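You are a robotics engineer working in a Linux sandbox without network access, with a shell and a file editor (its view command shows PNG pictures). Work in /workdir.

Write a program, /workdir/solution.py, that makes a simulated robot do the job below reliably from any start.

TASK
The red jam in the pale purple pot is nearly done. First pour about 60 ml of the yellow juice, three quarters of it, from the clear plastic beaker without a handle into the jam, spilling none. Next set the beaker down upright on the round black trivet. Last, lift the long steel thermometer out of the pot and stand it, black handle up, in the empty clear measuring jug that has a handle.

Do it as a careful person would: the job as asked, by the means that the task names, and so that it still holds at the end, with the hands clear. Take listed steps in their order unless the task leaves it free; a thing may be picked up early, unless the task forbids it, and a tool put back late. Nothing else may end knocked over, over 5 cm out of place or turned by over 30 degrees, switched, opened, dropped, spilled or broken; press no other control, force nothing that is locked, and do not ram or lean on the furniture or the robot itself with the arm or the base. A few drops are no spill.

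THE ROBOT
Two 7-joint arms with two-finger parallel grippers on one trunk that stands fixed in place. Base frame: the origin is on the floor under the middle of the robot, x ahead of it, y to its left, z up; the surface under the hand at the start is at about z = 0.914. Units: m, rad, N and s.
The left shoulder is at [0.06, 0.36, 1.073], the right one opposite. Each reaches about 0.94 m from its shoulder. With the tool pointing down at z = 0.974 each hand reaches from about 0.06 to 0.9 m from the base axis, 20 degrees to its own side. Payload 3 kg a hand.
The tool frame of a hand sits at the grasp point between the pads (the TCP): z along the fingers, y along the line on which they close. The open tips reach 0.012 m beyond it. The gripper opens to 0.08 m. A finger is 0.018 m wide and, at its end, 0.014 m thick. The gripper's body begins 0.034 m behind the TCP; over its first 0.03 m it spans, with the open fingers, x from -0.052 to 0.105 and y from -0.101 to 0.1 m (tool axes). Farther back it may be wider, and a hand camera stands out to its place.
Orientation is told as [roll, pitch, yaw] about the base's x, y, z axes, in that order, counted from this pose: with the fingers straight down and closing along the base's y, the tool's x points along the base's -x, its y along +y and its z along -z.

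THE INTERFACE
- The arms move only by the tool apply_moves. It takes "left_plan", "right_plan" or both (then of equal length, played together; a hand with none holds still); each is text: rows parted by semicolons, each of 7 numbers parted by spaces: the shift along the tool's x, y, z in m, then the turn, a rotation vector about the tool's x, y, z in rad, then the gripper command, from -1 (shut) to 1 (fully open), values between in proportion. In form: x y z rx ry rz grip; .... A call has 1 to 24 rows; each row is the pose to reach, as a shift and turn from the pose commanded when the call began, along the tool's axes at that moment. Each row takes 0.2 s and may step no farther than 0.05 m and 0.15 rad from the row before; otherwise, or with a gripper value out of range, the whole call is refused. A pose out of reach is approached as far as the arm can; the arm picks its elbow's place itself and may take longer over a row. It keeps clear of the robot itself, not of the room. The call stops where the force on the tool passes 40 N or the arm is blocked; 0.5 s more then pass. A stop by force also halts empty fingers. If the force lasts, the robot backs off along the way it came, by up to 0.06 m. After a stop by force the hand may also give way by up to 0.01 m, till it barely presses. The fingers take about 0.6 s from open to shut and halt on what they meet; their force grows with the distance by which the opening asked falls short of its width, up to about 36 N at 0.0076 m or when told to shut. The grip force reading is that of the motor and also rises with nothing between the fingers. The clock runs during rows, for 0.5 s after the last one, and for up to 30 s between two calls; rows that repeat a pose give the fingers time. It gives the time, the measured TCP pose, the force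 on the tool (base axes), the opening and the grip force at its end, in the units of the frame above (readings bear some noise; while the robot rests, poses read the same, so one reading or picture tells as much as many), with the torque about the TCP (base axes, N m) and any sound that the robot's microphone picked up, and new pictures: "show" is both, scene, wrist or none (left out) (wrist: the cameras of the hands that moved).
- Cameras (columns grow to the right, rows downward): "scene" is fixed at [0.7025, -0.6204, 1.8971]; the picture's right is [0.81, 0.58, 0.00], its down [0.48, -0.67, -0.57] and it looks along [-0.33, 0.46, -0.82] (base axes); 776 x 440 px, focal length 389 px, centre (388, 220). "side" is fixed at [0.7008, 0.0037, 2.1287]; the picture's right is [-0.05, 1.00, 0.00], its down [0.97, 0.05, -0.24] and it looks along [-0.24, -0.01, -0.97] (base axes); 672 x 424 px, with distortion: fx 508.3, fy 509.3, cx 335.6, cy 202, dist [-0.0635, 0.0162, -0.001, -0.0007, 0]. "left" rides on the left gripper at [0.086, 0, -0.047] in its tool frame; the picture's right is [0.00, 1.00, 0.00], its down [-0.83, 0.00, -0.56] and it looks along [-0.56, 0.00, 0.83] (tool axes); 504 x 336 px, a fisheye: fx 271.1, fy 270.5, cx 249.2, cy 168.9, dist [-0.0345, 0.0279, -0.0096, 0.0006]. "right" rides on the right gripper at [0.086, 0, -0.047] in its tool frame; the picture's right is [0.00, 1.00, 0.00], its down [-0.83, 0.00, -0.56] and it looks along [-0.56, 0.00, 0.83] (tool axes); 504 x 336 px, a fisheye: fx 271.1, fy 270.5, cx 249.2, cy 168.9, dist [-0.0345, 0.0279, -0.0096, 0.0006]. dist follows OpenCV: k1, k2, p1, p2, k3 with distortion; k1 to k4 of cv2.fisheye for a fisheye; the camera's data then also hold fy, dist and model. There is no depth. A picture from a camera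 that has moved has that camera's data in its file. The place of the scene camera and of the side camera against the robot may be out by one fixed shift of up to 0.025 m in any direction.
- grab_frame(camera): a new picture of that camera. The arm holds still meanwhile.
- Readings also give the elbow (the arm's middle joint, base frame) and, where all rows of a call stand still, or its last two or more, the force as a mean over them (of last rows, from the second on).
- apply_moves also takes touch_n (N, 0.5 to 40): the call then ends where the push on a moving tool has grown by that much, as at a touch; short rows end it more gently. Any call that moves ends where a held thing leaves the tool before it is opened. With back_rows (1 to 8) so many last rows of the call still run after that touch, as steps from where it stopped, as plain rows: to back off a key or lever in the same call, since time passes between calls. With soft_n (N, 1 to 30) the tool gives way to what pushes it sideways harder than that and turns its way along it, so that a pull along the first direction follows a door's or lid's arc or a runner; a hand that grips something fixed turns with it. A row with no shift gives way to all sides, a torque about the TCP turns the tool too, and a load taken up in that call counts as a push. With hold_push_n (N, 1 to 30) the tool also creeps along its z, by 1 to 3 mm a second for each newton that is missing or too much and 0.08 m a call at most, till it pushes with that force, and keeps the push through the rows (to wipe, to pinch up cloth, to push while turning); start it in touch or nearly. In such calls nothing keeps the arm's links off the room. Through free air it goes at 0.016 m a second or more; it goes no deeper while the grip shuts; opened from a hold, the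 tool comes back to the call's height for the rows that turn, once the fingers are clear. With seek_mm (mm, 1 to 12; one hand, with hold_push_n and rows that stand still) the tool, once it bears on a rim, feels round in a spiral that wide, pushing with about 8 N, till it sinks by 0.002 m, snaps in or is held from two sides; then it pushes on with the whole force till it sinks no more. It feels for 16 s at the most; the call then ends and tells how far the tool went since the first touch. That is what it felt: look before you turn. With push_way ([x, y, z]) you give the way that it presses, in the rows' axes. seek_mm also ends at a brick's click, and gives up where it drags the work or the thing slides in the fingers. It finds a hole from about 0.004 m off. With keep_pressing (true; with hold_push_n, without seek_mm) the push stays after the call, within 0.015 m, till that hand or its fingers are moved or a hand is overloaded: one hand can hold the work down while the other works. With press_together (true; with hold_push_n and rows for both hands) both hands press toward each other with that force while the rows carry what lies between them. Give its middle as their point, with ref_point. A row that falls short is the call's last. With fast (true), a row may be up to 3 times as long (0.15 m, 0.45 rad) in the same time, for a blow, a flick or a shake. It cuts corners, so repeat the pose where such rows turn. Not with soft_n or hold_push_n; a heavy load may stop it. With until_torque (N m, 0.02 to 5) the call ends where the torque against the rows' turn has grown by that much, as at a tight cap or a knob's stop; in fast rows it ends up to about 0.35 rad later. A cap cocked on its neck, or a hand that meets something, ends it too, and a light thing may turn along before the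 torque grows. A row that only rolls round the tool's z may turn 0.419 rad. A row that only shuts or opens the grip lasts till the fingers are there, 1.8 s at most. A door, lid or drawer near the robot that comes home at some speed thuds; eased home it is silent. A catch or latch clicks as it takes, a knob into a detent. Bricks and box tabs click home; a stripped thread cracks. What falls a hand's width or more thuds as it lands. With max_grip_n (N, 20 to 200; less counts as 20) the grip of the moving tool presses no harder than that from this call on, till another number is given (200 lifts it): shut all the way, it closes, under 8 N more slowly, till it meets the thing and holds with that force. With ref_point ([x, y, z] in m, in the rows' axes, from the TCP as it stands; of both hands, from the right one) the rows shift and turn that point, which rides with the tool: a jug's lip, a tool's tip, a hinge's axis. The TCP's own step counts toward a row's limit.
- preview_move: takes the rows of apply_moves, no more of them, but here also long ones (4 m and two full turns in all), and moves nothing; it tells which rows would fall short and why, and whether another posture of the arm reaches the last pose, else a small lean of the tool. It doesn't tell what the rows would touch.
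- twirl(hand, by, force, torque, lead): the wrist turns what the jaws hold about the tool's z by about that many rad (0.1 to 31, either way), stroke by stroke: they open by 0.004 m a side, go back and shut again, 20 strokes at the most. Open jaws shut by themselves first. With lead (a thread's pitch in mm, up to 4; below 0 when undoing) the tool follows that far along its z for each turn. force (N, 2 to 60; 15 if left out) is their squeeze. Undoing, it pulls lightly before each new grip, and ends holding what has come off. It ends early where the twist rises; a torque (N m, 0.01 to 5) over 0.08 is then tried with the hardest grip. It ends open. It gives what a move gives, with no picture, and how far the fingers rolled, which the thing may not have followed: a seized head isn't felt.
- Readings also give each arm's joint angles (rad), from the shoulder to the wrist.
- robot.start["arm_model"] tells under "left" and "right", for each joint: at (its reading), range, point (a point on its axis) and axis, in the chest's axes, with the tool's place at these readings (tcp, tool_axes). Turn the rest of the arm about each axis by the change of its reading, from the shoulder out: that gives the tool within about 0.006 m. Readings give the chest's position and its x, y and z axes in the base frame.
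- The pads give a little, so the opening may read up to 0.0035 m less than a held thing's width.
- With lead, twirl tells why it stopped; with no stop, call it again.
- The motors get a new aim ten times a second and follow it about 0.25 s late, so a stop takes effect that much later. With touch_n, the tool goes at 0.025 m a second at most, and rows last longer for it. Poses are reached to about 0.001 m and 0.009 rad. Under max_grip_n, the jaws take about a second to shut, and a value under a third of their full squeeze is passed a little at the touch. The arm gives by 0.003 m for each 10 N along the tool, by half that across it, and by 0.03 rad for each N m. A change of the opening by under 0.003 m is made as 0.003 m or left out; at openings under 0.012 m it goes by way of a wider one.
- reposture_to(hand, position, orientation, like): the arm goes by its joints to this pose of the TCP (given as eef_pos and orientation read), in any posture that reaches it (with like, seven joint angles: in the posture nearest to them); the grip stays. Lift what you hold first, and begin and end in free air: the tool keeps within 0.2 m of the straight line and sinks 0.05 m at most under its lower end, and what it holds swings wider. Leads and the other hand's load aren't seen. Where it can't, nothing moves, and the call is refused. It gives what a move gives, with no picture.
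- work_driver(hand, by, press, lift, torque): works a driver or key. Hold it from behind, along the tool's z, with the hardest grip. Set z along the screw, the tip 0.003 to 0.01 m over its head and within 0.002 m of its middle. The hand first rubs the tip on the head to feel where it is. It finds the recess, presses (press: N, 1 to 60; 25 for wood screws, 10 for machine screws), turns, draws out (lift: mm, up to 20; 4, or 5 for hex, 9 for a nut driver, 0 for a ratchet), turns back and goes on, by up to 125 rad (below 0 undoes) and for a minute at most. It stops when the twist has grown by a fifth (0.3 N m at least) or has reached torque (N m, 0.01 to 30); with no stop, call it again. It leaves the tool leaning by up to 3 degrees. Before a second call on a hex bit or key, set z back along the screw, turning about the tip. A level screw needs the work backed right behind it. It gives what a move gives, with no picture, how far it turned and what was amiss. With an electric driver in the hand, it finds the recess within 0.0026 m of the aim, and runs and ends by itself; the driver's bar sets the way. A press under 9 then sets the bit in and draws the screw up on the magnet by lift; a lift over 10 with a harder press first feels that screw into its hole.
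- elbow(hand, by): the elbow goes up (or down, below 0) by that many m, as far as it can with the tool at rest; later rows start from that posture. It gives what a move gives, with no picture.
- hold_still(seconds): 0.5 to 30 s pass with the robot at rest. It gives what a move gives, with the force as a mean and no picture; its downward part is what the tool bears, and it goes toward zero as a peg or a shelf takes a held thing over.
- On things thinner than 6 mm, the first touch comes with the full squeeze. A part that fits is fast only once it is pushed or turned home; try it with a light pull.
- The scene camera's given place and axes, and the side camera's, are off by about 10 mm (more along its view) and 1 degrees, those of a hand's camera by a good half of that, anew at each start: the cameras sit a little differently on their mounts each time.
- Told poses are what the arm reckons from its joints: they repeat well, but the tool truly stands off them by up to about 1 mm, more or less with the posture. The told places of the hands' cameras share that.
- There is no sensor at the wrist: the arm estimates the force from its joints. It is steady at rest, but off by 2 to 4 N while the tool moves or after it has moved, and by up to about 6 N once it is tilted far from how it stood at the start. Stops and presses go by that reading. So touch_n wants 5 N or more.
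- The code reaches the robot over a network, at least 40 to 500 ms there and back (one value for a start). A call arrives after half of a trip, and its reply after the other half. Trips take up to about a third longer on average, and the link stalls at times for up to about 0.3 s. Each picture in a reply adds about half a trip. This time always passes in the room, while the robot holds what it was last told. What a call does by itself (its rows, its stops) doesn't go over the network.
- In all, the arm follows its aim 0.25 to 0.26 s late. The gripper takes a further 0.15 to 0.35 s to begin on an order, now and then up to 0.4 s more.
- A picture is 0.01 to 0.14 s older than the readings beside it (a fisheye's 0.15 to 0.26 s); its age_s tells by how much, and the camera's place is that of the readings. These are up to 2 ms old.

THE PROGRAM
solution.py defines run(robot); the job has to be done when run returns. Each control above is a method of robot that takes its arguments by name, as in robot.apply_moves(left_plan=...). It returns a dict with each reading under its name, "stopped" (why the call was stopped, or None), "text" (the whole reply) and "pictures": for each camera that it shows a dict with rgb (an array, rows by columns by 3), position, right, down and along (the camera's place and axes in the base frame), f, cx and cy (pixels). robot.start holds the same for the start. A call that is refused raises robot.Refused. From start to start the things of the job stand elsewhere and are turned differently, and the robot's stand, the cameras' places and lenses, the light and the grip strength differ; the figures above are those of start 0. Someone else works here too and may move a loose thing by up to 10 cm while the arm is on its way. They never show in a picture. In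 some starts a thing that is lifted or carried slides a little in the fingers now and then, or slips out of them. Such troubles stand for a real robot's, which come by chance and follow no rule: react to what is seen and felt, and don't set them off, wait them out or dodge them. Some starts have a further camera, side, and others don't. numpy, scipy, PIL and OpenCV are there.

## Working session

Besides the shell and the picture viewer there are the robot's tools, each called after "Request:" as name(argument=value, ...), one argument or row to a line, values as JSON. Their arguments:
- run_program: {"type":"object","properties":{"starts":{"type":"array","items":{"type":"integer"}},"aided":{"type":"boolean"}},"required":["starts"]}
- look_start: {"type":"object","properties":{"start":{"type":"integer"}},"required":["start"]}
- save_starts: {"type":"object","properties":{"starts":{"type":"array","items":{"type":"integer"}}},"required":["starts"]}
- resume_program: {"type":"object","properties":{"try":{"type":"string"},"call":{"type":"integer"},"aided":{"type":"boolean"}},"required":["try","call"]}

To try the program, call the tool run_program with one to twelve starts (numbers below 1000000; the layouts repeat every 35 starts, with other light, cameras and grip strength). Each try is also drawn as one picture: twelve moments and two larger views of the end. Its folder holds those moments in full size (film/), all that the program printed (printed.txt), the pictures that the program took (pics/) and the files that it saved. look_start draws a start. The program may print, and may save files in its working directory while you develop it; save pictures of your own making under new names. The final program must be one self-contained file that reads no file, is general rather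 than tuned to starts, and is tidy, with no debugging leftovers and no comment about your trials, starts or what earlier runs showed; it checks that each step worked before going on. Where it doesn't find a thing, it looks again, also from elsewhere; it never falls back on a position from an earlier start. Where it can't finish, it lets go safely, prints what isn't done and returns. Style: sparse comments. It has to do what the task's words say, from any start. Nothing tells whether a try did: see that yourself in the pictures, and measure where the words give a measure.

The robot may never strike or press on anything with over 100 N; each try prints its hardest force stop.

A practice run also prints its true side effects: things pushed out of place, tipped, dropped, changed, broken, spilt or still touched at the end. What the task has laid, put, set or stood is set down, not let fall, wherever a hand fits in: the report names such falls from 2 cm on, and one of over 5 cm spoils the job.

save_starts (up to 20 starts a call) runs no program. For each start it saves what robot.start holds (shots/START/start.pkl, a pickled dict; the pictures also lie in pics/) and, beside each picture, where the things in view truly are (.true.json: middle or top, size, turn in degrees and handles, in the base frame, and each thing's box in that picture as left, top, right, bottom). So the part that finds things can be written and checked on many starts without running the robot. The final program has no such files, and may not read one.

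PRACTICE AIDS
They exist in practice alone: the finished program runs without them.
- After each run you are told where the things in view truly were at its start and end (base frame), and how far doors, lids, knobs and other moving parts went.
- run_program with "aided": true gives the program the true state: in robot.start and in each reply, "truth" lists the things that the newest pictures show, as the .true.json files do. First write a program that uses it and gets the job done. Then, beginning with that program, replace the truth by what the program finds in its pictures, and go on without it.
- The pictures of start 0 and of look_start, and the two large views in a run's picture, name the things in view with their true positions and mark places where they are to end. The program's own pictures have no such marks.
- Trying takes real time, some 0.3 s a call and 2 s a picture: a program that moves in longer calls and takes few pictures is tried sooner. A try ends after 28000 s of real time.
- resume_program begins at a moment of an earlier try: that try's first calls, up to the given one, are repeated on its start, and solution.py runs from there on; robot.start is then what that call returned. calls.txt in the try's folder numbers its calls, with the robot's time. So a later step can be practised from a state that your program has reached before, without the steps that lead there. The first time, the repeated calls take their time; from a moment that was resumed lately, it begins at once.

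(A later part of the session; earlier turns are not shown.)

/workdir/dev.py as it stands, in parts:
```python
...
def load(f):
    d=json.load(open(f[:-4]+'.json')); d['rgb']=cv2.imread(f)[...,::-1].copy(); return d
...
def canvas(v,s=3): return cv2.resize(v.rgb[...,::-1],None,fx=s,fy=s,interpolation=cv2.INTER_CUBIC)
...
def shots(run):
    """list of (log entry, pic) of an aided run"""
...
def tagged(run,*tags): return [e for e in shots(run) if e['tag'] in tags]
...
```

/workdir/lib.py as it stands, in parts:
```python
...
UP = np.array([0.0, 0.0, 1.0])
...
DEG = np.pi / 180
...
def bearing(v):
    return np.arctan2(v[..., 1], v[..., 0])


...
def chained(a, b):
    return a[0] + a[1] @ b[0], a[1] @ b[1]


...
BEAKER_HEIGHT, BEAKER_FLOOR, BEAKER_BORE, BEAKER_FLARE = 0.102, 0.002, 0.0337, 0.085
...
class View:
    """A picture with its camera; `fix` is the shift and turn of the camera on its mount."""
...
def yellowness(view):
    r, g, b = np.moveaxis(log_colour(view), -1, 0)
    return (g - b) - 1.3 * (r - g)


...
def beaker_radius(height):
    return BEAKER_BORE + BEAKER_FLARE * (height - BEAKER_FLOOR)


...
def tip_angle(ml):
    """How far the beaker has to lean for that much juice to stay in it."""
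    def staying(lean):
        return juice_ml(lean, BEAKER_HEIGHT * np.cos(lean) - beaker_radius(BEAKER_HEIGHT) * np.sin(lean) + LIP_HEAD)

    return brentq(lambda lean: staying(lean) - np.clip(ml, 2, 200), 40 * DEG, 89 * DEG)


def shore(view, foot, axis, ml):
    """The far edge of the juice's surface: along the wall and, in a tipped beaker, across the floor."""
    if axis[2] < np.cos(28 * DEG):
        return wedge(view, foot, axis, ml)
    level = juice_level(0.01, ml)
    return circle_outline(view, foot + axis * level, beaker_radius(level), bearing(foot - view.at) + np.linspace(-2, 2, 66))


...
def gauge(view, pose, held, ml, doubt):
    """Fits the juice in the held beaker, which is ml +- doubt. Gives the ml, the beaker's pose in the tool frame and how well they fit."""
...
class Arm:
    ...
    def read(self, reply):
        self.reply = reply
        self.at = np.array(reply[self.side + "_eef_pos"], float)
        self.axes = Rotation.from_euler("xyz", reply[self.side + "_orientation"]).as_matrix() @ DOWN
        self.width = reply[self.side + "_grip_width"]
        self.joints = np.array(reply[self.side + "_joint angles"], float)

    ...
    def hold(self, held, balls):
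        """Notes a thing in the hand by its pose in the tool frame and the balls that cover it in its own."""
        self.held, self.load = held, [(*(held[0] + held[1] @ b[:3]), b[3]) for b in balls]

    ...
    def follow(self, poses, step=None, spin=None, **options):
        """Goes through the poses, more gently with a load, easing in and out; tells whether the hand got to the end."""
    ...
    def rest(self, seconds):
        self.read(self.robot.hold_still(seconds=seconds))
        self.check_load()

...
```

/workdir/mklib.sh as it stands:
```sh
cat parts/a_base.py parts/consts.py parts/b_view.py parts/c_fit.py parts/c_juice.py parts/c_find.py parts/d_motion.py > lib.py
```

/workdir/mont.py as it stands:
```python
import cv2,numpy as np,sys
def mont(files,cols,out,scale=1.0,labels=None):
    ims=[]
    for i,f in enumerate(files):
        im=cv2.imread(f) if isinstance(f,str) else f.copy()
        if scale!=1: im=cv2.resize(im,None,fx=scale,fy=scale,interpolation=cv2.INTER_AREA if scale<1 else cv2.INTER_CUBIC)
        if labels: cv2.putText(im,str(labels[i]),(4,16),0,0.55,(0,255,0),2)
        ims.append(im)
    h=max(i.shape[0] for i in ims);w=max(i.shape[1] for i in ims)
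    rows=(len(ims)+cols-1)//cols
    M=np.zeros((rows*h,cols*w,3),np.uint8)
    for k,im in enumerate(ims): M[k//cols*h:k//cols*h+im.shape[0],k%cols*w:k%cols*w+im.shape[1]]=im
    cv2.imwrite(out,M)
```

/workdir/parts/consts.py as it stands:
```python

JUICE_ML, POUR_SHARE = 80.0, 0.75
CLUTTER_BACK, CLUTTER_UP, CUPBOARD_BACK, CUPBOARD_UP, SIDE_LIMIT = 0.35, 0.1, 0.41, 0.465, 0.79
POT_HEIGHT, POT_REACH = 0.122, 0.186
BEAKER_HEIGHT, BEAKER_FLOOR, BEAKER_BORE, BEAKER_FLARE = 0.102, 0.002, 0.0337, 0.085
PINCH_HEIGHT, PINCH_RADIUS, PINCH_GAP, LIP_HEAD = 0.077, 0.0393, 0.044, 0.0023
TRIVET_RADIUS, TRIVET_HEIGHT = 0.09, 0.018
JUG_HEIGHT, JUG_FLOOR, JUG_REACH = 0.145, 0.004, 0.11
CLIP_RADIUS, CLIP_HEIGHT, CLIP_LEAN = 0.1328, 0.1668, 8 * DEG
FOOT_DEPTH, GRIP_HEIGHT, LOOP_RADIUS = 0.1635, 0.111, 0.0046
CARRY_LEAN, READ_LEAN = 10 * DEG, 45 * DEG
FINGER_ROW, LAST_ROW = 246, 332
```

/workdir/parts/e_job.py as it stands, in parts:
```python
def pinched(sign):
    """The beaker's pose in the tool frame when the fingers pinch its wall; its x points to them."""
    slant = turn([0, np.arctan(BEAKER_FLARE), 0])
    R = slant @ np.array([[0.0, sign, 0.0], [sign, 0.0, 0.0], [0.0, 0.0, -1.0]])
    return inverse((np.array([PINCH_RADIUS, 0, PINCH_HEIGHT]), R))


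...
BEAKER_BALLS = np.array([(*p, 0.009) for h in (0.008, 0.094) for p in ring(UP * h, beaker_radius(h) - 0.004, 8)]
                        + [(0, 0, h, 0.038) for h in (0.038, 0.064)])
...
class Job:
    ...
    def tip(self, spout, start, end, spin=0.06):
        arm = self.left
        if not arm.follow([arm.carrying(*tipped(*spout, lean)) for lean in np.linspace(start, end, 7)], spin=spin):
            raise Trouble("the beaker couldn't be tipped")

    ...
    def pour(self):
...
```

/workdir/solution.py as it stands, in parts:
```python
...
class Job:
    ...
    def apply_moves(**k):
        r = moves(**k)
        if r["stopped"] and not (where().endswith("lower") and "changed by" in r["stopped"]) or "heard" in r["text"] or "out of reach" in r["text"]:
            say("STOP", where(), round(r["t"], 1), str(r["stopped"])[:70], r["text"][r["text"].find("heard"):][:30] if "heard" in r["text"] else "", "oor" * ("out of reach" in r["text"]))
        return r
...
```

Request:
run_program(
  starts=[0,149,141,151,152,153,154,155],
  aided=true,
)

```text
start 0: the program crashed; ended at 80 s after 60 calls; force stops 0; side effects: beaker tipped; beaker is still touched; picture: runs/019_start0/film.png
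truly, at the start (base frame, m): measuring beaker middle [0.409, 0.172, 0.965], turned -84.0 degrees; jam pot middle [0.549, -0.129, 0.975], turned 3.0 degrees; trivet top [0.448, 0.469, 0.932], turned -57.0 degrees; jam thermometer middle [0.586, 0.004, 1.08], turned -16.0 degrees; measuring jug top [0.501, -0.487, 0.918], turned -166.0 degrees; dotted spatula middle [0.448, -0.166, 1.015], turned 111.0 degrees; thermometer clip middle [0.59, 0.004, 1.024], turned to -7.7 degrees (shut -19.0, open 25.0)
truly, at the end (base frame, m): measuring beaker middle [0.588, -0.122, 1.152], turned -85.0 degrees; jam pot middle [0.549, -0.129, 0.975], turned 3.0 degrees; trivet top [0.448, 0.469, 0.932], turned -57.0 degrees; jam thermometer middle [0.586, 0.004, 1.08], turned -16.0 degrees; measuring jug top [0.501, -0.487, 0.918], turned -166.0 degrees; dotted spatula middle [0.448, -0.166, 1.015], turned 111.0 degrees; measuring jug middle [0.487, -0.491, 0.986], turned -166.0 degrees; strawberry middle [0.66, -0.32, 0.929], turned -90.0 degrees; strawberry middle [0.74, -0.336, 0.927], turned 46.0 degrees; strawberry middle [0.7, -0.37, 0.93], turned -23.0 degrees; strawberry middle [0.65, -0.415, 0.929], turned 111.0 degrees; dial middle [0.805, 0.065, 0.962], turned to 0.0 degrees (shut 0.0, open 355.0); strawberry middle [0.75, -0.405, 0.93], turned 178.0 degrees; kitchen timer middle [0.805, 0.065, 0.931], turned -100.0 degrees; sugar bowl middle [0.915, -0.11, 0.952], turned -90.0 degrees; bruised strawberry middle [0.71, -0.457, 0.927], turned -113.0 degrees
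truly, parts that move: thermometer clip turns from -19 (shut) to 25 (open) degrees: -7.7 at the start, -7.7 to -7.7 on the way, -7.7 at the end; dial turns from 0 (shut) to 355 (open) degrees: 0 at the start, 0 to 0 on the way, 0 at the end; drawer cabinet top drawer slides from 0 (shut) to 400 (open) mm: 0 at the start, 0 to 0 on the way, 0 at the end
p0.58(1); b0.35(1); t0.68(1); j0.36(1); p0.64(1); clip 71 2.2; b0.41(0); b0.52(1); b0.32(1); w4.0 t52
; SLID [ 0  0 12]; p0.28(0); ml 79.9 0.64 z12 s-1; EXC pour Refused the controller broke the call off; the robot may have moved; Traceback (most recent call last):
  File "<frozen runpy>", line 203, in _run_module_as_main
  File "<frozen runpy>", line 88, in _run_code
  File "solution.py", line 1201, in run
    _run(robot)
    ~~~~^^^^^^^
  File "solution.py", line 1124, in run
    step()
    ~~~~^^
  File "solution.py", line 1173, in g
    try: r = f(*a, **k)
             ~^^^^^^^^^
  File "solution.py", line 983, in pour
    self.tip(spout, first, last, 0.015)
    ~~~~~~~~^^^^^^^^^^^^^^^^^^^^^^^^^^^
  File "solution.py", line 944, in tip
    if not arm.follow([arm.carrying(*tipped(*spout, lean)) for lean in np.linspace(start, end, 7)], spin=spin):
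           ~~~~~~~~~~^^^^^^^^^^^^^^^^^^^^^^^^^^^^^^^^^^^^^^^^^^^^^^^^^^^^^^^^^^^^^^^^^^^^^^^^^^^^^^^^^^^^^^^^^
  File "solution.py", line 769, in follow
    self.read(self.robot.apply_moves(**self.rows(rows), **options))
              ~~~~~~~~~~~~~~~~~~~~~~^^^^^^^^^^^^^^^^^^^^^^^^^^^^^^
  File "solution.py", line 1162, in apply_moves
    r = moves(**k)
           ~~~~~~~~~~~~^^
Refused: the controller broke the call off; the robot may have moved

start 149: the program ran to its end; ended at 210 s after 124 calls; force stops 0; side effects: none; picture: runs/019_start149/film.png
truly, at the start (base frame, m): measuring beaker middle [0.333, 0.227, 0.965], turned -11.0 degrees; jam pot middle [0.497, -0.023, 0.975], turned 7.0 degrees; trivet top [0.418, 0.457, 0.932], turned -100.0 degrees; jam thermometer middle [0.525, 0.113, 1.08], turned -13.0 degrees; measuring jug top [0.402, -0.544, 0.918], turned -175.0 degrees; thermometer clip middle [0.529, 0.113, 1.024], turned to -7.7 degrees (shut -19.0, open 25.0); jar lid middle [0.745, 0.23, 0.994], turned -80.0 degrees; capped canning jar middle [0.745, 0.23, 0.956], turned -80.0 degrees; open canning jar middle [0.745, 0.33, 0.956], turned -60.0 degrees; dotted spatula middle [0.399, -0.066, 1.015], turned 114.0 degrees; dial middle [0.755, 0.115, 0.962], turned to 0.0 degrees (shut 0.0, open 355.0); kitchen timer middle [0.755, 0.115, 0.931], turned -100.0 degrees; spoon rest middle [0.675, 0.45, 0.928], turned -6.0 degrees; ladle middle [0.845, 0.39, 0.958], turned -87.0 degrees; trivet middle [0.418, 0.457, 0.923], turned -100.0 degrees
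truly, at the end (base frame, m): measuring beaker middle [0.417, 0.456, 0.983], turned -38.0 degrees; jam pot middle [0.497, -0.023, 0.975], turned 7.0 degrees; trivet top [0.418, 0.457, 0.932], turned -100.0 degrees; jam thermometer middle [0.404, -0.501, 1.081], turned -179.0 degrees; measuring jug top [0.402, -0.544, 0.918], turned -175.0 degrees; thermometer clip middle [0.4, -0.516, 1.028], turned to -19.0 degrees (shut -19.0, open 25.0); measuring jug middle [0.387, -0.545, 0.986], turned -175.0 degrees; strawberry middle [0.6, -0.365, 0.929], turned 111.0 degrees; strawberry middle [0.61, -0.27, 0.929], turned -90.0 degrees; dotted spatula middle [0.399, -0.066, 1.015], turned 115.0 degrees; strawberry middle [0.65, -0.32, 0.93], turned -23.0 degrees; bruised strawberry middle [0.66, -0.407, 0.927], turned -113.0 degrees; strawberry middle [0.7, -0.355, 0.93], turned 178.0 degrees; dish cloth middle [0.645, -0.52, 0.917], its own corners [[0.566, -0.446, 0.915], [0.566, -0.453, 0.917], [0.57, -0.452, 0.918], [0.574, -0.449, 0.92]], 26% lying open; strawberry middle [0.69, -0.286, 0.927], turned 46.0 degrees; trivet middle [0.418, 0.457, 0.923], turned -100.0 degrees
truly, parts that move: thermometer clip turns from -19 (shut) to 25 (open) degrees: -7.7 at the start, -19 to -7.7 on the way, -19 at the end; dial turns from 0 (shut) to 355 (open) degrees: 0 at the start, 0 to 0 on the way, 0 at the end; front right burner knob turns from 0 (shut) to 165 (open) degrees: 0 at the start, 0 to 0 on the way, 0 at the end; kitchen scale tare button slides from 0 (shut) to 2 (open) mm: -0 at the start, -0 to -0 on the way, -0 at the end
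p0.61(0); b0.37(1); t0.70(0); j0.39(2); p0.62(0); clip 76 2.1; b0.36(1); b0.34(3); b0.21(0); w3.6 t59
; p0.26(2); ml 78.2 0.76 z-3 s0; ml 20.4 0.77 z-4 s0; poured 57.7 t100
; t0.50(0); ml 20.5 0.58 z-3 s1; down True 3; b0.51(1); t0.58(1); j0.70(1); p0.33(1); clip 77 2.4; loop [0.9 0.8]; loop [0.7]; w38.7 t168; j0.50(1); down True 2; lean 10; end t 209

start 141: the program crashed; ended at 93 s after 59 calls; force stops 0; side effects: beaker tipped; beaker is still touched; picture: runs/019_start141/film.png
truly, at the start (base frame, m): measuring beaker middle [0.42, 0.203, 0.965], turned 87.0 degrees; jam pot middle [0.43, -0.078, 0.975], turned -7.0 degrees; trivet top [0.381, 0.389, 0.932], turned 33.0 degrees; jam thermometer middle [0.491, 0.047, 1.08], turned -27.0 degrees; measuring jug top [0.429, -0.484, 0.918], turned -145.0 degrees; thermometer clip middle [0.495, 0.046, 1.024], turned to -7.7 degrees (shut -19.0, open 25.0); dotted spatula middle [0.324, -0.096, 1.015], turned 100.0 degrees; jar lid middle [0.745, 0.13, 0.994], turned -80.0 degrees; trivet middle [0.381, 0.389, 0.923], turned 33.0 degrees; capped canning jar middle [0.745, 0.13, 0.956], turned -80.0 degrees; open canning jar middle [0.745, 0.23, 0.956], turned -60.0 degrees
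truly, at the end (base frame, m): measuring beaker middle [0.405, -0.045, 1.128], turned 60.0 degrees; jam pot middle [0.43, -0.078, 0.975], turned -7.0 degrees; trivet top [0.381, 0.389, 0.932], turned 33.0 degrees; jam thermometer middle [0.491, 0.046, 1.08], turned -27.0 degrees; measuring jug top [0.429, -0.484, 0.918], turned -145.0 degrees; dotted spatula middle [0.324, -0.096, 1.015], turned 101.0 degrees; measuring jug middle [0.417, -0.492, 0.986], turned -145.0 degrees; dial middle [0.755, 0.015, 0.962], turned to 0.0 degrees (shut 0.0, open 355.0); strawberry middle [0.6, -0.465, 0.929], turned 111.0 degrees; jar lid middle [0.745, 0.13, 0.994], turned -80.0 degrees; kitchen timer middle [0.755, 0.015, 0.931], turned -100.0 degrees; strawberry middle [0.61, -0.37, 0.929], turned -90.0 degrees; strawberry middle [0.65, -0.42, 0.93], turned -23.0 degrees; capped canning jar middle [0.745, 0.13, 0.956], turned -80.0 degrees
truly, parts that move: thermometer clip turns from -19 (shut) to 25 (open) degrees: -7.7 at the start, -7.7 to -7.7 on the way, -7.7 at the end; drawer cabinet top drawer slides from 0 (shut) to 400 (open) mm: 0 at the start, 0 to 0 on the way, 0 at the end; dial turns from 0 (shut) to 355 (open) degrees: 0 at the start, 0 to 0 on the way, 0 at the end
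p0.54(1); b0.42(2); t0.65(1); j0.40(0); p0.54(1); clip 63 3.4; b0.39(3); b0.47(2); b0.33(1); w4.2 t66
; p0.34(1); ml 79.9 0.77 z-1 s-1; EXC pour Refused the controller broke the call off; the robot may have moved; Traceback (most recent call last):
  File "<frozen runpy>", line 203, in _run_module_as_main
  File "<frozen runpy>", line 88, in _run_code
  File "solution.py", line 1201, in run
    _run(robot)
    ~~~~^^^^^^^
  File "solution.py", line 1124, in run
    step()
    ~~~~^^
  File "solution.py", line 1173, in g
    try: r = f(*a, **k)
             ~^^^^^^^^^
  File "solution.py", line 983, in pour
    self.tip(spout, first, last, 0.015)
    ~~~~~~~~^^^^^^^^^^^^^^^^^^^^^^^^^^^
  File "solution.py", line 944, in tip
    if not arm.follow([arm.carrying(*tipped(*spout, lean)) for lean in np.linspace(start, end, 7)], spin=spin):
           ~~~~~~~~~~^^^^^^^^^^^^^^^^^^^^^^^^^^^^^^^^^^^^^^^^^^^^^^^^^^^^^^^^^^^^^^^^^^^^^^^^^^^^^^^^^^^^^^^^^
  File "solution.py", line 769, in follow
    self.read(self.robot.apply_moves(**self.rows(rows), **options))
              ~~~~~~~~~~~~~~~~~~~~~~^^^^^^^^^^^^^^^^^^^^^^^^^^^^^^
  File "solution.py", line 1162, in apply_moves
    r = moves(**k)
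           ~~~~~~~~~~~~^^
Refused: the controller broke the call off; the robot may have moved

start 151: the program ran to its end; ended at 129 s after 82 calls; force stops 0; side effects: beaker is still touched; picture: runs/019_start151/film.png
truly, at the start (base frame, m): measuring beaker middle [0.401, 0.124, 0.965], turned -93.0 degrees; jam pot middle [0.387, -0.131, 0.975], turned 88.0 degrees; trivet top [0.337, 0.377, 0.932], turned -151.0 degrees; jam thermometer middle [0.257, -0.083, 1.08], turned 69.0 degrees; measuring jug top [0.404, -0.516, 0.918], turned -7.0 degrees; jar lid middle [0.695, 0.13, 0.994], turned -80.0 degrees; dotted spatula middle [0.415, -0.234, 1.015], turned -164.0 degrees; measuring jug middle [0.418, -0.518, 0.986], turned -7.0 degrees; open canning jar middle [0.695, 0.23, 0.956], turned -60.0 degrees; capped canning jar middle [0.695, 0.13, 0.956], turned -80.0 degrees; strawberry middle [0.56, -0.37, 0.929], turned -90.0 degrees; strawberry middle [0.6, -0.42, 0.93], turned -23.0 degrees; strawberry middle [0.55, -0.465, 0.929], turned 111.0 degrees; strawberry middle [0.64, -0.386, 0.927], turned 46.0 degrees; dial middle [0.705, 0.015, 0.962], turned to 0.0 degrees (shut 0.0, open 355.0); strawberry middle [0.65, -0.455, 0.93], turned 178.0 degrees
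truly, at the end (base frame, m): measuring beaker middle [0.36, -0.175, 1.146], turned 12.0 degrees; jam pot middle [0.387, -0.131, 0.975], turned 88.0 degrees; trivet top [0.337, 0.377, 0.932], turned -151.0 degrees; jam thermometer middle [0.257, -0.083, 1.08], turned 69.0 degrees; measuring jug top [0.404, -0.516, 0.918], turned -7.0 degrees; dotted spatula middle [0.415, -0.234, 1.015], turned -163.0 degrees; thermometer clip middle [0.257, -0.079, 1.024], turned to -7.8 degrees (shut -19.0, open 25.0); measuring jug middle [0.418, -0.518, 0.986], turned -7.0 degrees; strawberry middle [0.56, -0.37, 0.929], turned -90.0 degrees; strawberry middle [0.55, -0.465, 0.929], turned 111.0 degrees; strawberry middle [0.6, -0.42, 0.93], turned -23.0 degrees; bruised strawberry middle [0.609, -0.507, 0.927], turned -113.0 degrees; strawberry middle [0.64, -0.386, 0.927], turned 46.0 degrees; strawberry middle [0.65, -0.455, 0.93], turned 178.0 degrees
truly, parts that move: dial turns from 0 (shut) to 355 (open) degrees: 0 at the start, 0 to 0 on the way, 0 at the end; thermometer clip turns from -19 (shut) to 25 (open) degrees: -7.7 at the start, -7.8 to -7.7 on the way, -7.8 at the end; drawer cabinet top drawer slides from 0 (shut) to 400 (open) mm: 0 at the start, 0 to 0 on the way, 0 at the end
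p0.55(1); b0.36(0); t0.64(1); j0.38(0); p0.55(1); clip 154 1.0; b0.40(0); b0.41(2); b0.29(4); w4.8 t54
; p0.30(1); ml 81.5 0.59 z-1 s0; ml 25.7 0.56 z3 s-2; ml 22.5 0.50 z-1 s2; ml 26.5 0.59 z4 s-2; ml 8.3 0.45 z0 s-1; ml 8.6 0.48 z0 s-1; ml 9.8 0.59 z1 s0; EXC pour Trouble 73 ml were poured; Not done: pouring the juice, setting the beaker on the trivet, standing the thermometer in the jug (73 ml were poured).
lean 8; end t 129

start 152: the program ran to its end; ended at 207 s after 125 calls; force stops 0; side effects: none; picture: runs/019_start152/film.png
truly, at the start (base frame, m): measuring beaker middle [0.592, 0.244, 0.965], turned -15.0 degrees; jam pot middle [0.477, -0.028, 0.975], turned 0.0 degrees; trivet top [0.427, 0.584, 0.932], turned -82.0 degrees; jam thermometer middle [0.521, 0.103, 1.08], turned -19.0 degrees; measuring jug top [0.466, -0.465, 0.918], turned -132.0 degrees; dotted spatula middle [0.375, -0.059, 1.015], turned 108.0 degrees; thermometer clip middle [0.525, 0.103, 1.024], turned to -7.7 degrees (shut -19.0, open 25.0); jar lid middle [0.795, 0.23, 0.994], turned -80.0 degrees; open canning jar middle [0.795, 0.33, 0.956], turned -60.0 degrees; spoon rest middle [0.725, 0.45, 0.928], turned -6.0 degrees
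truly, at the end (base frame, m): measuring beaker middle [0.427, 0.584, 0.983], turned -98.0 degrees; jam pot middle [0.477, -0.028, 0.975], turned 0.0 degrees; trivet top [0.427, 0.584, 0.932], turned -82.0 degrees; jam thermometer middle [0.469, -0.419, 1.079], turned -174.0 degrees; measuring jug top [0.466, -0.465, 0.918], turned -132.0 degrees; thermometer clip middle [0.467, -0.439, 1.027], turned to -19.0 degrees (shut -19.0, open 25.0); measuring jug middle [0.456, -0.476, 0.986], turned -132.0 degrees; dotted spatula middle [0.375, -0.059, 1.015], turned 108.0 degrees; strawberry middle [0.66, -0.27, 0.929], turned -90.0 degrees; strawberry middle [0.65, -0.365, 0.929], turned 111.0 degrees; strawberry middle [0.7, -0.32, 0.93], turned -23.0 degrees; bruised strawberry middle [0.71, -0.407, 0.927], turned -113.0 degrees; strawberry middle [0.74, -0.286, 0.927], turned 46.0 degrees; strawberry middle [0.75, -0.355, 0.93], turned 178.0 degrees; trivet middle [0.427, 0.584, 0.923], turned -82.0 degrees; dish cloth middle [0.695, -0.52, 0.917], its own corners [[0.616, -0.446, 0.915], [0.616, -0.453, 0.917], [0.62, -0.452, 0.918], [0.624, -0.449, 0.92]], 26% lying open
truly, parts that move: thermometer clip turns from -19 (shut) to 25 (open) degrees: -7.7 at the start, -19 to -7.7 on the way, -19 at the end; dial turns from 0 (shut) to 355 (open) degrees: 0 at the start, 0 to 0 on the way, 0 at the end; front right burner knob turns from 0 (shut) to 165 (open) degrees: 0 at the start, 0 to 0 on the way, 0 at the end; back right burner knob turns from 0 (shut) to 165 (open) degrees: 0 at the start, 0 to 0 on the way, 0 at the end; kitchen scale tare button slides from 0 (shut) to 2 (open) mm: -0 at the start, -0 to -0 on the way, -0 at the end
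p0.60(1); b0.26(2); t0.61(2); j0.35(1); p0.60(1); clip 69 2.1; b0.46(3); b0.35(3); b0.24(3); w3.8 t57
; p0.23(1); ml 80.4 0.77 z-1 s-2; ml 22.5 0.77 z-1 s-2; poured 57.9 t98
; t0.40(0); ml 22.5 0.70 z-2 s-1; down True 2; b0.46(1); t0.69(1); j0.72(1); p0.34(2); clip 71 2.4; loop [1.  0.9]; loop [0.7]; w38.3 t164; SLID [2 0 2]; j0.33(1); down True -1; lean 16; end t 207

start 153: the program ran to its end; ended at 202 s after 119 calls; force stops 0; side effects: none; picture: runs/019_start153/film.png
truly, at the start (base frame, m): measuring beaker middle [0.359, 0.21, 0.965], turned 93.0 degrees; jam pot middle [0.442, -0.058, 0.975], turned -91.0 degrees; trivet top [0.431, 0.419, 0.932], turned 161.0 degrees; jam thermometer middle [0.573, -0.104, 1.08], turned -110.0 degrees; measuring jug top [0.379, -0.427, 0.918], turned -81.0 degrees; thermometer clip middle [0.572, -0.108, 1.024], turned to -7.7 degrees (shut -19.0, open 25.0); dotted spatula middle [0.412, 0.045, 1.015], turned 17.0 degrees; jar lid middle [0.745, 0.18, 0.994], turned -80.0 degrees
truly, at the end (base frame, m): measuring beaker middle [0.431, 0.419, 0.983], turned 128.0 degrees; jam pot middle [0.442, -0.058, 0.975], turned -91.0 degrees; trivet top [0.431, 0.419, 0.932], turned 161.0 degrees; jam thermometer middle [0.382, -0.381, 1.08], turned 175.0 degrees; measuring jug top [0.379, -0.427, 0.918], turned -81.0 degrees; thermometer clip middle [0.377, -0.398, 1.028], turned to -19.0 degrees (shut -19.0, open 25.0); measuring jug middle [0.381, -0.441, 0.986], turned -81.0 degrees; dotted spatula middle [0.412, 0.045, 1.015], turned 17.0 degrees; strawberry middle [0.61, -0.32, 0.929], turned -90.0 degrees; strawberry middle [0.6, -0.415, 0.929], turned 111.0 degrees; strawberry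 middle [0.65, -0.37, 0.93], turned -23.0 degrees; strawberry middle [0.69, -0.336, 0.927], turned 46.0 degrees; trivet middle [0.431, 0.419, 0.923], turned 161.0 degrees; strawberry middle [0.7, -0.405, 0.93], turned 178.0 degrees; bruised strawberry middle [0.66, -0.457, 0.927], turned -113.0 degrees; wide cabinet drawer middle [0.509, -0.346, 0.764], slid to 0.0 (shut 0.0, open 0.4)
truly, parts that move: thermometer clip turns from -19 (shut) to 25 (open) degrees: -7.7 at the start, -19 to -7.7 on the way, -19 at the end; dial turns from 0 (shut) to 355 (open) degrees: 0 at the start, 0 to 0 on the way, 0 at the end; front right burner knob turns from 0 (shut) to 165 (open) degrees: 0 at the start, 0 to 0 on the way, 0 at the end; wide cabinet drawer slides from 0 (shut) to 400 (open) mm: 0 at the start, 0 to 0 on the way, 0 at the end
p0.52(1); b0.41(1); t0.66(1); j0.38(2); p0.53(2); clip -20 2.5; b0.42(0); b0.46(1); b0.25(2); w4.7 t65
; p0.26(3); ml 80.9 0.79 z0 s-1; ml 22.8 0.79 z0 s-1; poured 58.1 t104
; t0.49(2); ml 22.8 0.62 z0 s-1; down True 1; b0.47(3); t0.67(2); j0.62(1); p0.30(1); clip -20 2.4; loop [0.8 0.8]; loop [0.7]; w38.2 t168; j0.33(2); down True 1; lean 14; end t 202

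start 154: the program crashed; ended at 98 s after 59 calls; force stops 0; side effects: beaker tipped; beaker is still touched; picture: runs/019_start154/film.png
truly, at the start (base frame, m): measuring beaker middle [0.461, 0.268, 0.965], turned 104.0 degrees; jam pot middle [0.46, -0.041, 0.975], turned 172.0 degrees; trivet top [0.436, 0.457, 0.932], turned 95.0 degrees; jam thermometer middle [0.398, -0.165, 1.08], turned 153.0 degrees; measuring jug top [0.343, -0.531, 0.918], turned 0.0 degrees; thermometer clip middle [0.394, -0.164, 1.024], turned to -7.7 degrees (shut -19.0, open 25.0); dotted spatula middle [0.566, -0.024, 1.015], turned -80.0 degrees; jar lid middle [0.745, 0.18, 0.994], turned -80.0 degrees
truly, at the end (base frame, m): measuring beaker middle [0.515, -0.039, 1.152], turned -13.0 degrees; jam pot middle [0.46, -0.041, 0.975], turned 172.0 degrees; trivet top [0.436, 0.457, 0.932], turned 95.0 degrees; jam thermometer middle [0.398, -0.165, 1.08], turned 153.0 degrees; measuring jug top [0.343, -0.531, 0.918], turned 0.0 degrees; dotted spatula middle [0.566, -0.024, 1.015], turned -81.0 degrees; thermometer clip middle [0.394, -0.164, 1.024], turned to -7.7 degrees (shut -19.0, open 25.0); measuring jug middle [0.358, -0.531, 0.986], turned 0.0 degrees; dial middle [0.755, 0.065, 0.962], turned to 0.0 degrees (shut 0.0, open 355.0); kitchen timer middle [0.755, 0.065, 0.931], turned -100.0 degrees; jar lid middle [0.745, 0.18, 0.994], turned -80.0 degrees; strawberry middle [0.61, -0.32, 0.929], turned -90.0 degrees; capped canning jar middle [0.745, 0.18, 0.956], turned -80.0 degrees; strawberry middle [0.6, -0.415, 0.929], turned 111.0 degrees; strawberry middle [0.69, -0.336, 0.927], turned 46.0 degrees
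truly, parts that move: thermometer clip turns from -19 (shut) to 25 (open) degrees: -7.7 at the start, -7.7 to -7.7 on the way, -7.7 at the end; dial turns from 0 (shut) to 355 (open) degrees: 0 at the start, 0 to 0 on the way, 0 at the end
p0.54(1); b0.39(3); t0.69(3); j0.31(2); p0.53(1); clip -116 3.7; b0.38(1); b0.45(2); b0.32(4); w4.6 t70
; p0.22(1); ml 82.3 0.73 z2 s-3; EXC pour Refused the controller broke the call off; the robot may have moved; Traceback (most recent call last):
  File "<frozen runpy>", line 203, in _run_module_as_main
  File "<frozen runpy>", line 88, in _run_code
  File "solution.py", line 1201, in run
    _run(robot)
    ~~~~^^^^^^^
  File "solution.py", line 1124, in run
    step()
    ~~~~^^
  File "solution.py", line 1173, in g
    try: r = f(*a, **k)
             ~^^^^^^^^^
  File "solution.py", line 983, in pour
    self.tip(spout, first, last, 0.015)
    ~~~~~~~~^^^^^^^^^^^^^^^^^^^^^^^^^^^
  File "solution.py", line 944, in tip
    if not arm.follow([arm.carrying(*tipped(*spout, lean)) for lean in np.linspace(start, end, 7)], spin=spin):
           ~~~~~~~~~~^^^^^^^^^^^^^^^^^^^^^^^^^^^^^^^^^^^^^^^^^^^^^^^^^^^^^^^^^^^^^^^^^^^^^^^^^^^^^^^^^^^^^^^^^
  File "solution.py", line 769, in follow
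    self.read(self.robot.apply_moves(**self.rows(rows), **options))
              ~~~~~~~~~~~~~~~~~~~~~~^^^^^^^^^^^^^^^^^^^^^^^^^^^^^^
  File "solution.py", line 1162, in apply_moves
    r = moves(**k)
           ~~~~~~~~~~~~^^
Refused: the controller broke the call off; the robot may have moved

start 155: the program ran to its end; ended at 209 s after 124 calls; force stops 0; side effects: none; picture: runs/019_start155/film.png
truly, at the start (base frame, m): measuring beaker middle [0.355, 0.175, 0.965], turned -42.0 degrees; jam pot middle [0.488, -0.066, 0.975], turned 4.0 degrees; trivet top [0.38, 0.398, 0.932], turned -111.0 degrees; jam thermometer middle [0.524, 0.068, 1.08], turned -16.0 degrees; measuring jug top [0.385, -0.601, 0.918], turned -18.0 degrees; thermometer clip middle [0.528, 0.068, 1.024], turned to -7.7 degrees (shut -19.0, open 25.0); dotted spatula middle [0.388, -0.104, 1.015], turned 111.0 degrees; strawberry middle [0.61, -0.32, 0.929], turned -90.0 degrees; strawberry middle [0.65, -0.37, 0.93], turned -23.0 degrees; strawberry middle [0.69, -0.336, 0.927], turned 46.0 degrees; strawberry middle [0.6, -0.415, 0.929], turned 111.0 degrees; jar lid middle [0.745, 0.18, 0.994], turned -80.0 degrees
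truly, at the end (base frame, m): measuring beaker middle [0.379, 0.4, 0.983], turned -78.0 degrees; jam pot middle [0.488, -0.066, 0.975], turned 4.0 degrees; trivet top [0.38, 0.398, 0.932], turned -111.0 degrees; jam thermometer middle [0.39, -0.559, 1.081], turned 178.0 degrees; measuring jug top [0.385, -0.601, 0.918], turned -18.0 degrees; measuring jug middle [0.399, -0.606, 0.986], turned -18.0 degrees; strawberry middle [0.6, -0.415, 0.929], turned 111.0 degrees; strawberry middle [0.61, -0.32, 0.929], turned -90.0 degrees; dotted spatula middle [0.388, -0.104, 1.015], turned 112.0 degrees; strawberry middle [0.65, -0.37, 0.93], turned -23.0 degrees; bruised strawberry middle [0.66, -0.457, 0.927], turned -113.0 degrees; dish cloth middle [0.645, -0.57, 0.917], its own corners [[0.566, -0.496, 0.915], [0.566, -0.503, 0.917], [0.57, -0.502, 0.918], [0.574, -0.499, 0.92]], 26% lying open; strawberry middle [0.7, -0.405, 0.93], turned 178.0 degrees; strawberry middle [0.69, -0.336, 0.927], turned 46.0 degrees; trivet middle [0.38, 0.398, 0.923], turned -111.0 degrees; wide cabinet drawer middle [0.509, -0.346, 0.764], slid to 0.0 (shut 0.0, open 0.4)
truly, parts that move: thermometer clip turns from -19 (shut) to 25 (open) degrees: -7.7 at the start, -7.8 to -7.7 on the way, -7.8 at the end; drawer cabinet top drawer slides from 0 (shut) to 400 (open) mm: 0 at the start, 0 to 0 on the way, 0 at the end; dial turns from 0 (shut) to 355 (open) degrees: 0 at the start, 0 to 0 on the way, 0 at the end; front right burner knob turns from 0 (shut) to 165 (open) degrees: 0 at the start, 0 to 0 on the way, 0 at the end; kitchen scale tare button slides from 0 (shut) to 2 (open) mm: -0 at the start, -0 to -0 on the way, -0 at the end; wide cabinet drawer slides from 0 (shut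) to 400 (open) mm: 0 at the start, 0 to 0 on the way, 0 at the end
p0.58(1); b0.37(1); t0.69(2); j0.29(1); p0.59(1); clip 73 2.2; b0.38(2); b0.51(1); b0.32(1); w3.5 t58
; p0.29(2); ml 82.9 0.83 z2 s-2; ml 21.2 0.80 z1 s-2; poured 61.7 t99
; t0.43(3); ml 21.2 0.56 z0 s-2; down True 1; b0.47(1); t0.61(2); j0.65(2); p0.33(1); clip 75 2.4; loop [0.9 0.8]; loop [0.7]; w38.5 t166; j0.44(2); down True 0; lean 10; end t 208
```

```bash
cd /workdir && for s in 0 141 154; do echo == $s; tail -6 runs/019_start$s/calls.txt; done; echo; sed -n 55,70p runs/019_start149/calls.txt; ls runs/019_start0
```

```text
== 0
54 69.3 s grab_frame
55 70.4 s hold_still
56 70.5 s grab_frame
57 72.1 s hold_still
58 72.1 s grab_frame
59 75.6 s apply_moves
== 141
53 79.8 s grab_frame
54 81.2 s hold_still
55 81.5 s grab_frame
56 83.5 s hold_still
57 83.8 s grab_frame
58 87.6 s apply_moves
== 154
53 84.8 s grab_frame
54 86.4 s hold_still
55 86.8 s grab_frame
56 88.9 s hold_still
57 89.2 s grab_frame
58 93.3 s apply_moves

55 77.1 s hold_still
56 77.2 s grab_frame
57 79.0 s hold_still
58 79.1 s grab_frame
59 82.8 s apply_moves
60 87.3 s apply_moves
61 90.4 s hold_still
62 93.4 s apply_moves
63 95.0 s hold_still
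64 95.2 s grab_frame
65 100.5 s apply_moves
66 101.6 s preview_move
67 106.2 s apply_moves
68 111.0 s apply_moves
69 112.1 s hold_still
70 112.4 s grab_frame
calls.txt
film
film.png
log.json
pics
printed.txt
solution.py
```

View /workdir/runs/019_start141/film.png

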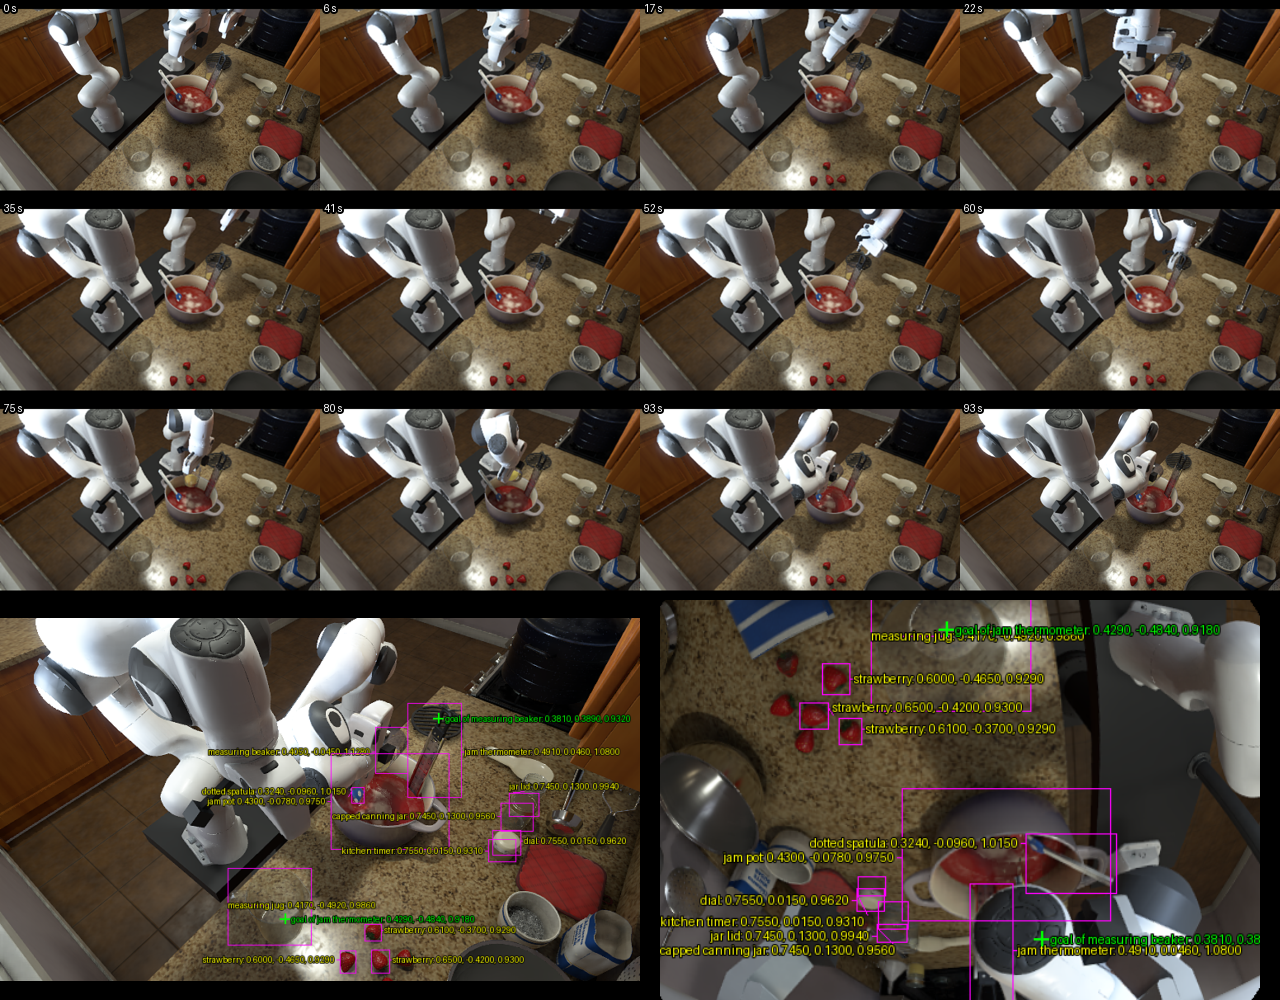

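```bash
cd /workdir && cp solution.py v/solution_dev_019.py && sh mklib.sh; cat lib.py > solution.py; cat >> solution.py <<'E'

def run(robot):
    def plan(v, d=0.0): return "; ".join("%.5f 0 0 %.5f 0 0 1" % (d * a, a) for a in np.cumsum(v))
    s = 1
    for top in (0.006, 0.01, 0.012, 0.014, 0.0145, 0.015, 0.016, 0.02, 0.03):
        for d in (0, 0.05):
            v = s * top * np.array([.25, .5, .75, 1, 1, 1, .75, .5, .25]); s = -s
            try:
                r = robot.apply_moves(left_plan=plan(v, d)); print(top, d, "ok", "mean" in r["text"], end="; ")
            except robot.Refused as e:
                print(top, d, "REFUSED", str(e)[:40], end="; ")
E
```

```text
(no output)
```

Request:
run_program(
  starts=[0],
  aided=true,
)

```text
start 0: the program ran to its end; ended at 42 s after 18 calls; force stops 0; side effects: none; picture: runs/020_start0/film.png
truly, at the start (base frame, m): measuring beaker middle [0.409, 0.172, 0.965], turned -84.0 degrees; jam pot middle [0.549, -0.129, 0.975], turned 3.0 degrees; trivet top [0.448, 0.469, 0.932], turned -57.0 degrees; jam thermometer middle [0.586, 0.004, 1.08], turned -16.0 degrees; measuring jug top [0.501, -0.487, 0.918], turned -166.0 degrees; dotted spatula middle [0.448, -0.166, 1.015], turned 111.0 degrees; thermometer clip middle [0.59, 0.004, 1.024], turned to -7.7 degrees (shut -19.0, open 25.0)
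truly, at the end (base frame, m): measuring beaker middle [0.409, 0.172, 0.965], turned -84.0 degrees; jam pot middle [0.549, -0.129, 0.975], turned 3.0 degrees; trivet top [0.448, 0.469, 0.932], turned -57.0 degrees; jam thermometer middle [0.586, 0.004, 1.08], turned -16.0 degrees; measuring jug top [0.501, -0.487, 0.918], turned -166.0 degrees; dotted spatula middle [0.448, -0.166, 1.015], turned 111.0 degrees; thermometer clip middle [0.59, 0.004, 1.024], turned to -7.7 degrees (shut -19.0, open 25.0)
truly, parts that move: thermometer clip turns from -19 (shut) to 25 (open) degrees: -7.7 at the start, -7.7 to -7.7 on the way, -7.7 at the end
0.006 0 ok False; 0.006 0.05 ok False; 0.01 0 ok False; 0.01 0.05 ok False; 0.012 0 ok False; 0.012 0.05 ok False; 0.014 0 ok False; 0.014 0.05 ok False; 0.0145 0 ok False; 0.0145 0.05 ok False; 0.015 0 ok False; 0.015 0.05 ok False; 0.016 0 ok False; 0.016 0.05 ok False; 0.02 0 ok False; 0.02 0.05 ok False; 0.03 0 ok False; 0.03 0.05 ok False;
```

```bash
cd /workdir && python - <<'E'
import dev
e=dev.tagged('019_start141','pour/read_juice')[-1]
job=open('parts/e_job.py').read().split('def run(robot)')[0]
open('solution.py','w').write(open('lib.py').read()+job+f'''
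def run(robot):
    job = Job(robot); arm = job.left
    arm.grip = -1; arm.fix = np.array({e['fix']}); arm.hold([np.array(h) for h in {e['held']}], BEAKER_BALLS)
    foot, ax = chained((arm.at, arm.axes), arm.held)
    lean, way = np.arccos(ax[2, 2]), bearing(ax[:, 2])
    lip = foot + ax @ [-beaker_radius(BEAKER_HEIGHT), 0, BEAKER_HEIGHT] - UP * BEAKER_HEIGHT * max(np.cos(lean + 6 * DEG) - np.cos(72 * DEG), 0)
    print(lean / DEG, tip_angle(21) / DEG)
    for name, f in [("tip", lambda: job.tip((lip, way), lean, tip_angle(21), 0.015)), ("rest", lambda: arm.rest(1)), ("rest", lambda: arm.rest(1.5))]:
        try:
            f(); print(name, "ok", arm.reply["t"], arm.reply["text"][:300])
        except robot.Refused as r:
            print(name, "REFUSED", r)
''')
E
```

```text
(no output)
```

Request:
resume_program(
  try="runs/019_start141",
  call=58,
  aided=false,
)

```text
start 141: the simulator could not run this start; take another
```

```bash
cd /workdir
cat > t32.py <<'E'
import dev,sys,cv2,numpy as np,types
S=types.ModuleType('S'); exec(open('lib.py').read()+open('parts/e_job.py').read(),S.__dict__)
ims=[]
for spec in sys.argv[1:]:
    run,idx,*ml0=spec.split(':')
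    L=[e for e in dev.shots(run) if e['tag'].endswith('read_juice')]
    for i,m in zip(idx.split(','),ml0[0].split(',')):
        e=L[int(i)]
        v=S.View(dev.load(e['file']),np.array(e['fix']))
        ml,held,share=S.gauge(v,(e['p'],e['R']),S.pinched(1),float(m),20)
        foot,ax=S.chained((e['p'],e['R']),held)
        t=e['truth']['measuring beaker']
        print(run,i,round(e['t']),round(ml,1),round(share,2),'err',np.round(e['R'].T@(t['centre']-foot-ax[:,2]*.051)*1000,1),t['tilt'],round(np.degrees(np.arccos(ax[2,2])),1))
        im=dev.canvas(v,3); uv,n=S.shore(v,foot,ax[:,2],ml)
        for u in uv: cv2.circle(im,(int((u[0]+.5)*3),int((u[1]+.5)*3)),1,(0,255,0),-1)
        y=S.yellowness(v); y=cv2.resize(np.clip((y+.4)*200,0,255).astype(np.uint8),None,fx=3,fy=3); y=cv2.cvtColor(y,cv2.COLOR_GRAY2BGR)
        ims.append(np.vstack([im[250:800,240:840],y[250:800,240:840]]))
cv2.imwrite('v/a.png',np.hstack(ims))
E
python t32.py 019_start151:0,1,6:80,21,20
```

```text
019_start151 0 81 81.5 0.59 err [-1.8 -0.   2.5] 45 45.4
019_start151 1 97 22.3 0.59 err [-0.7 -0.1  1.3] 52 52.0
019_start151 6 122 9.9 0.47 err [-1.3 -0.7 -0.2] 53 52.6
```

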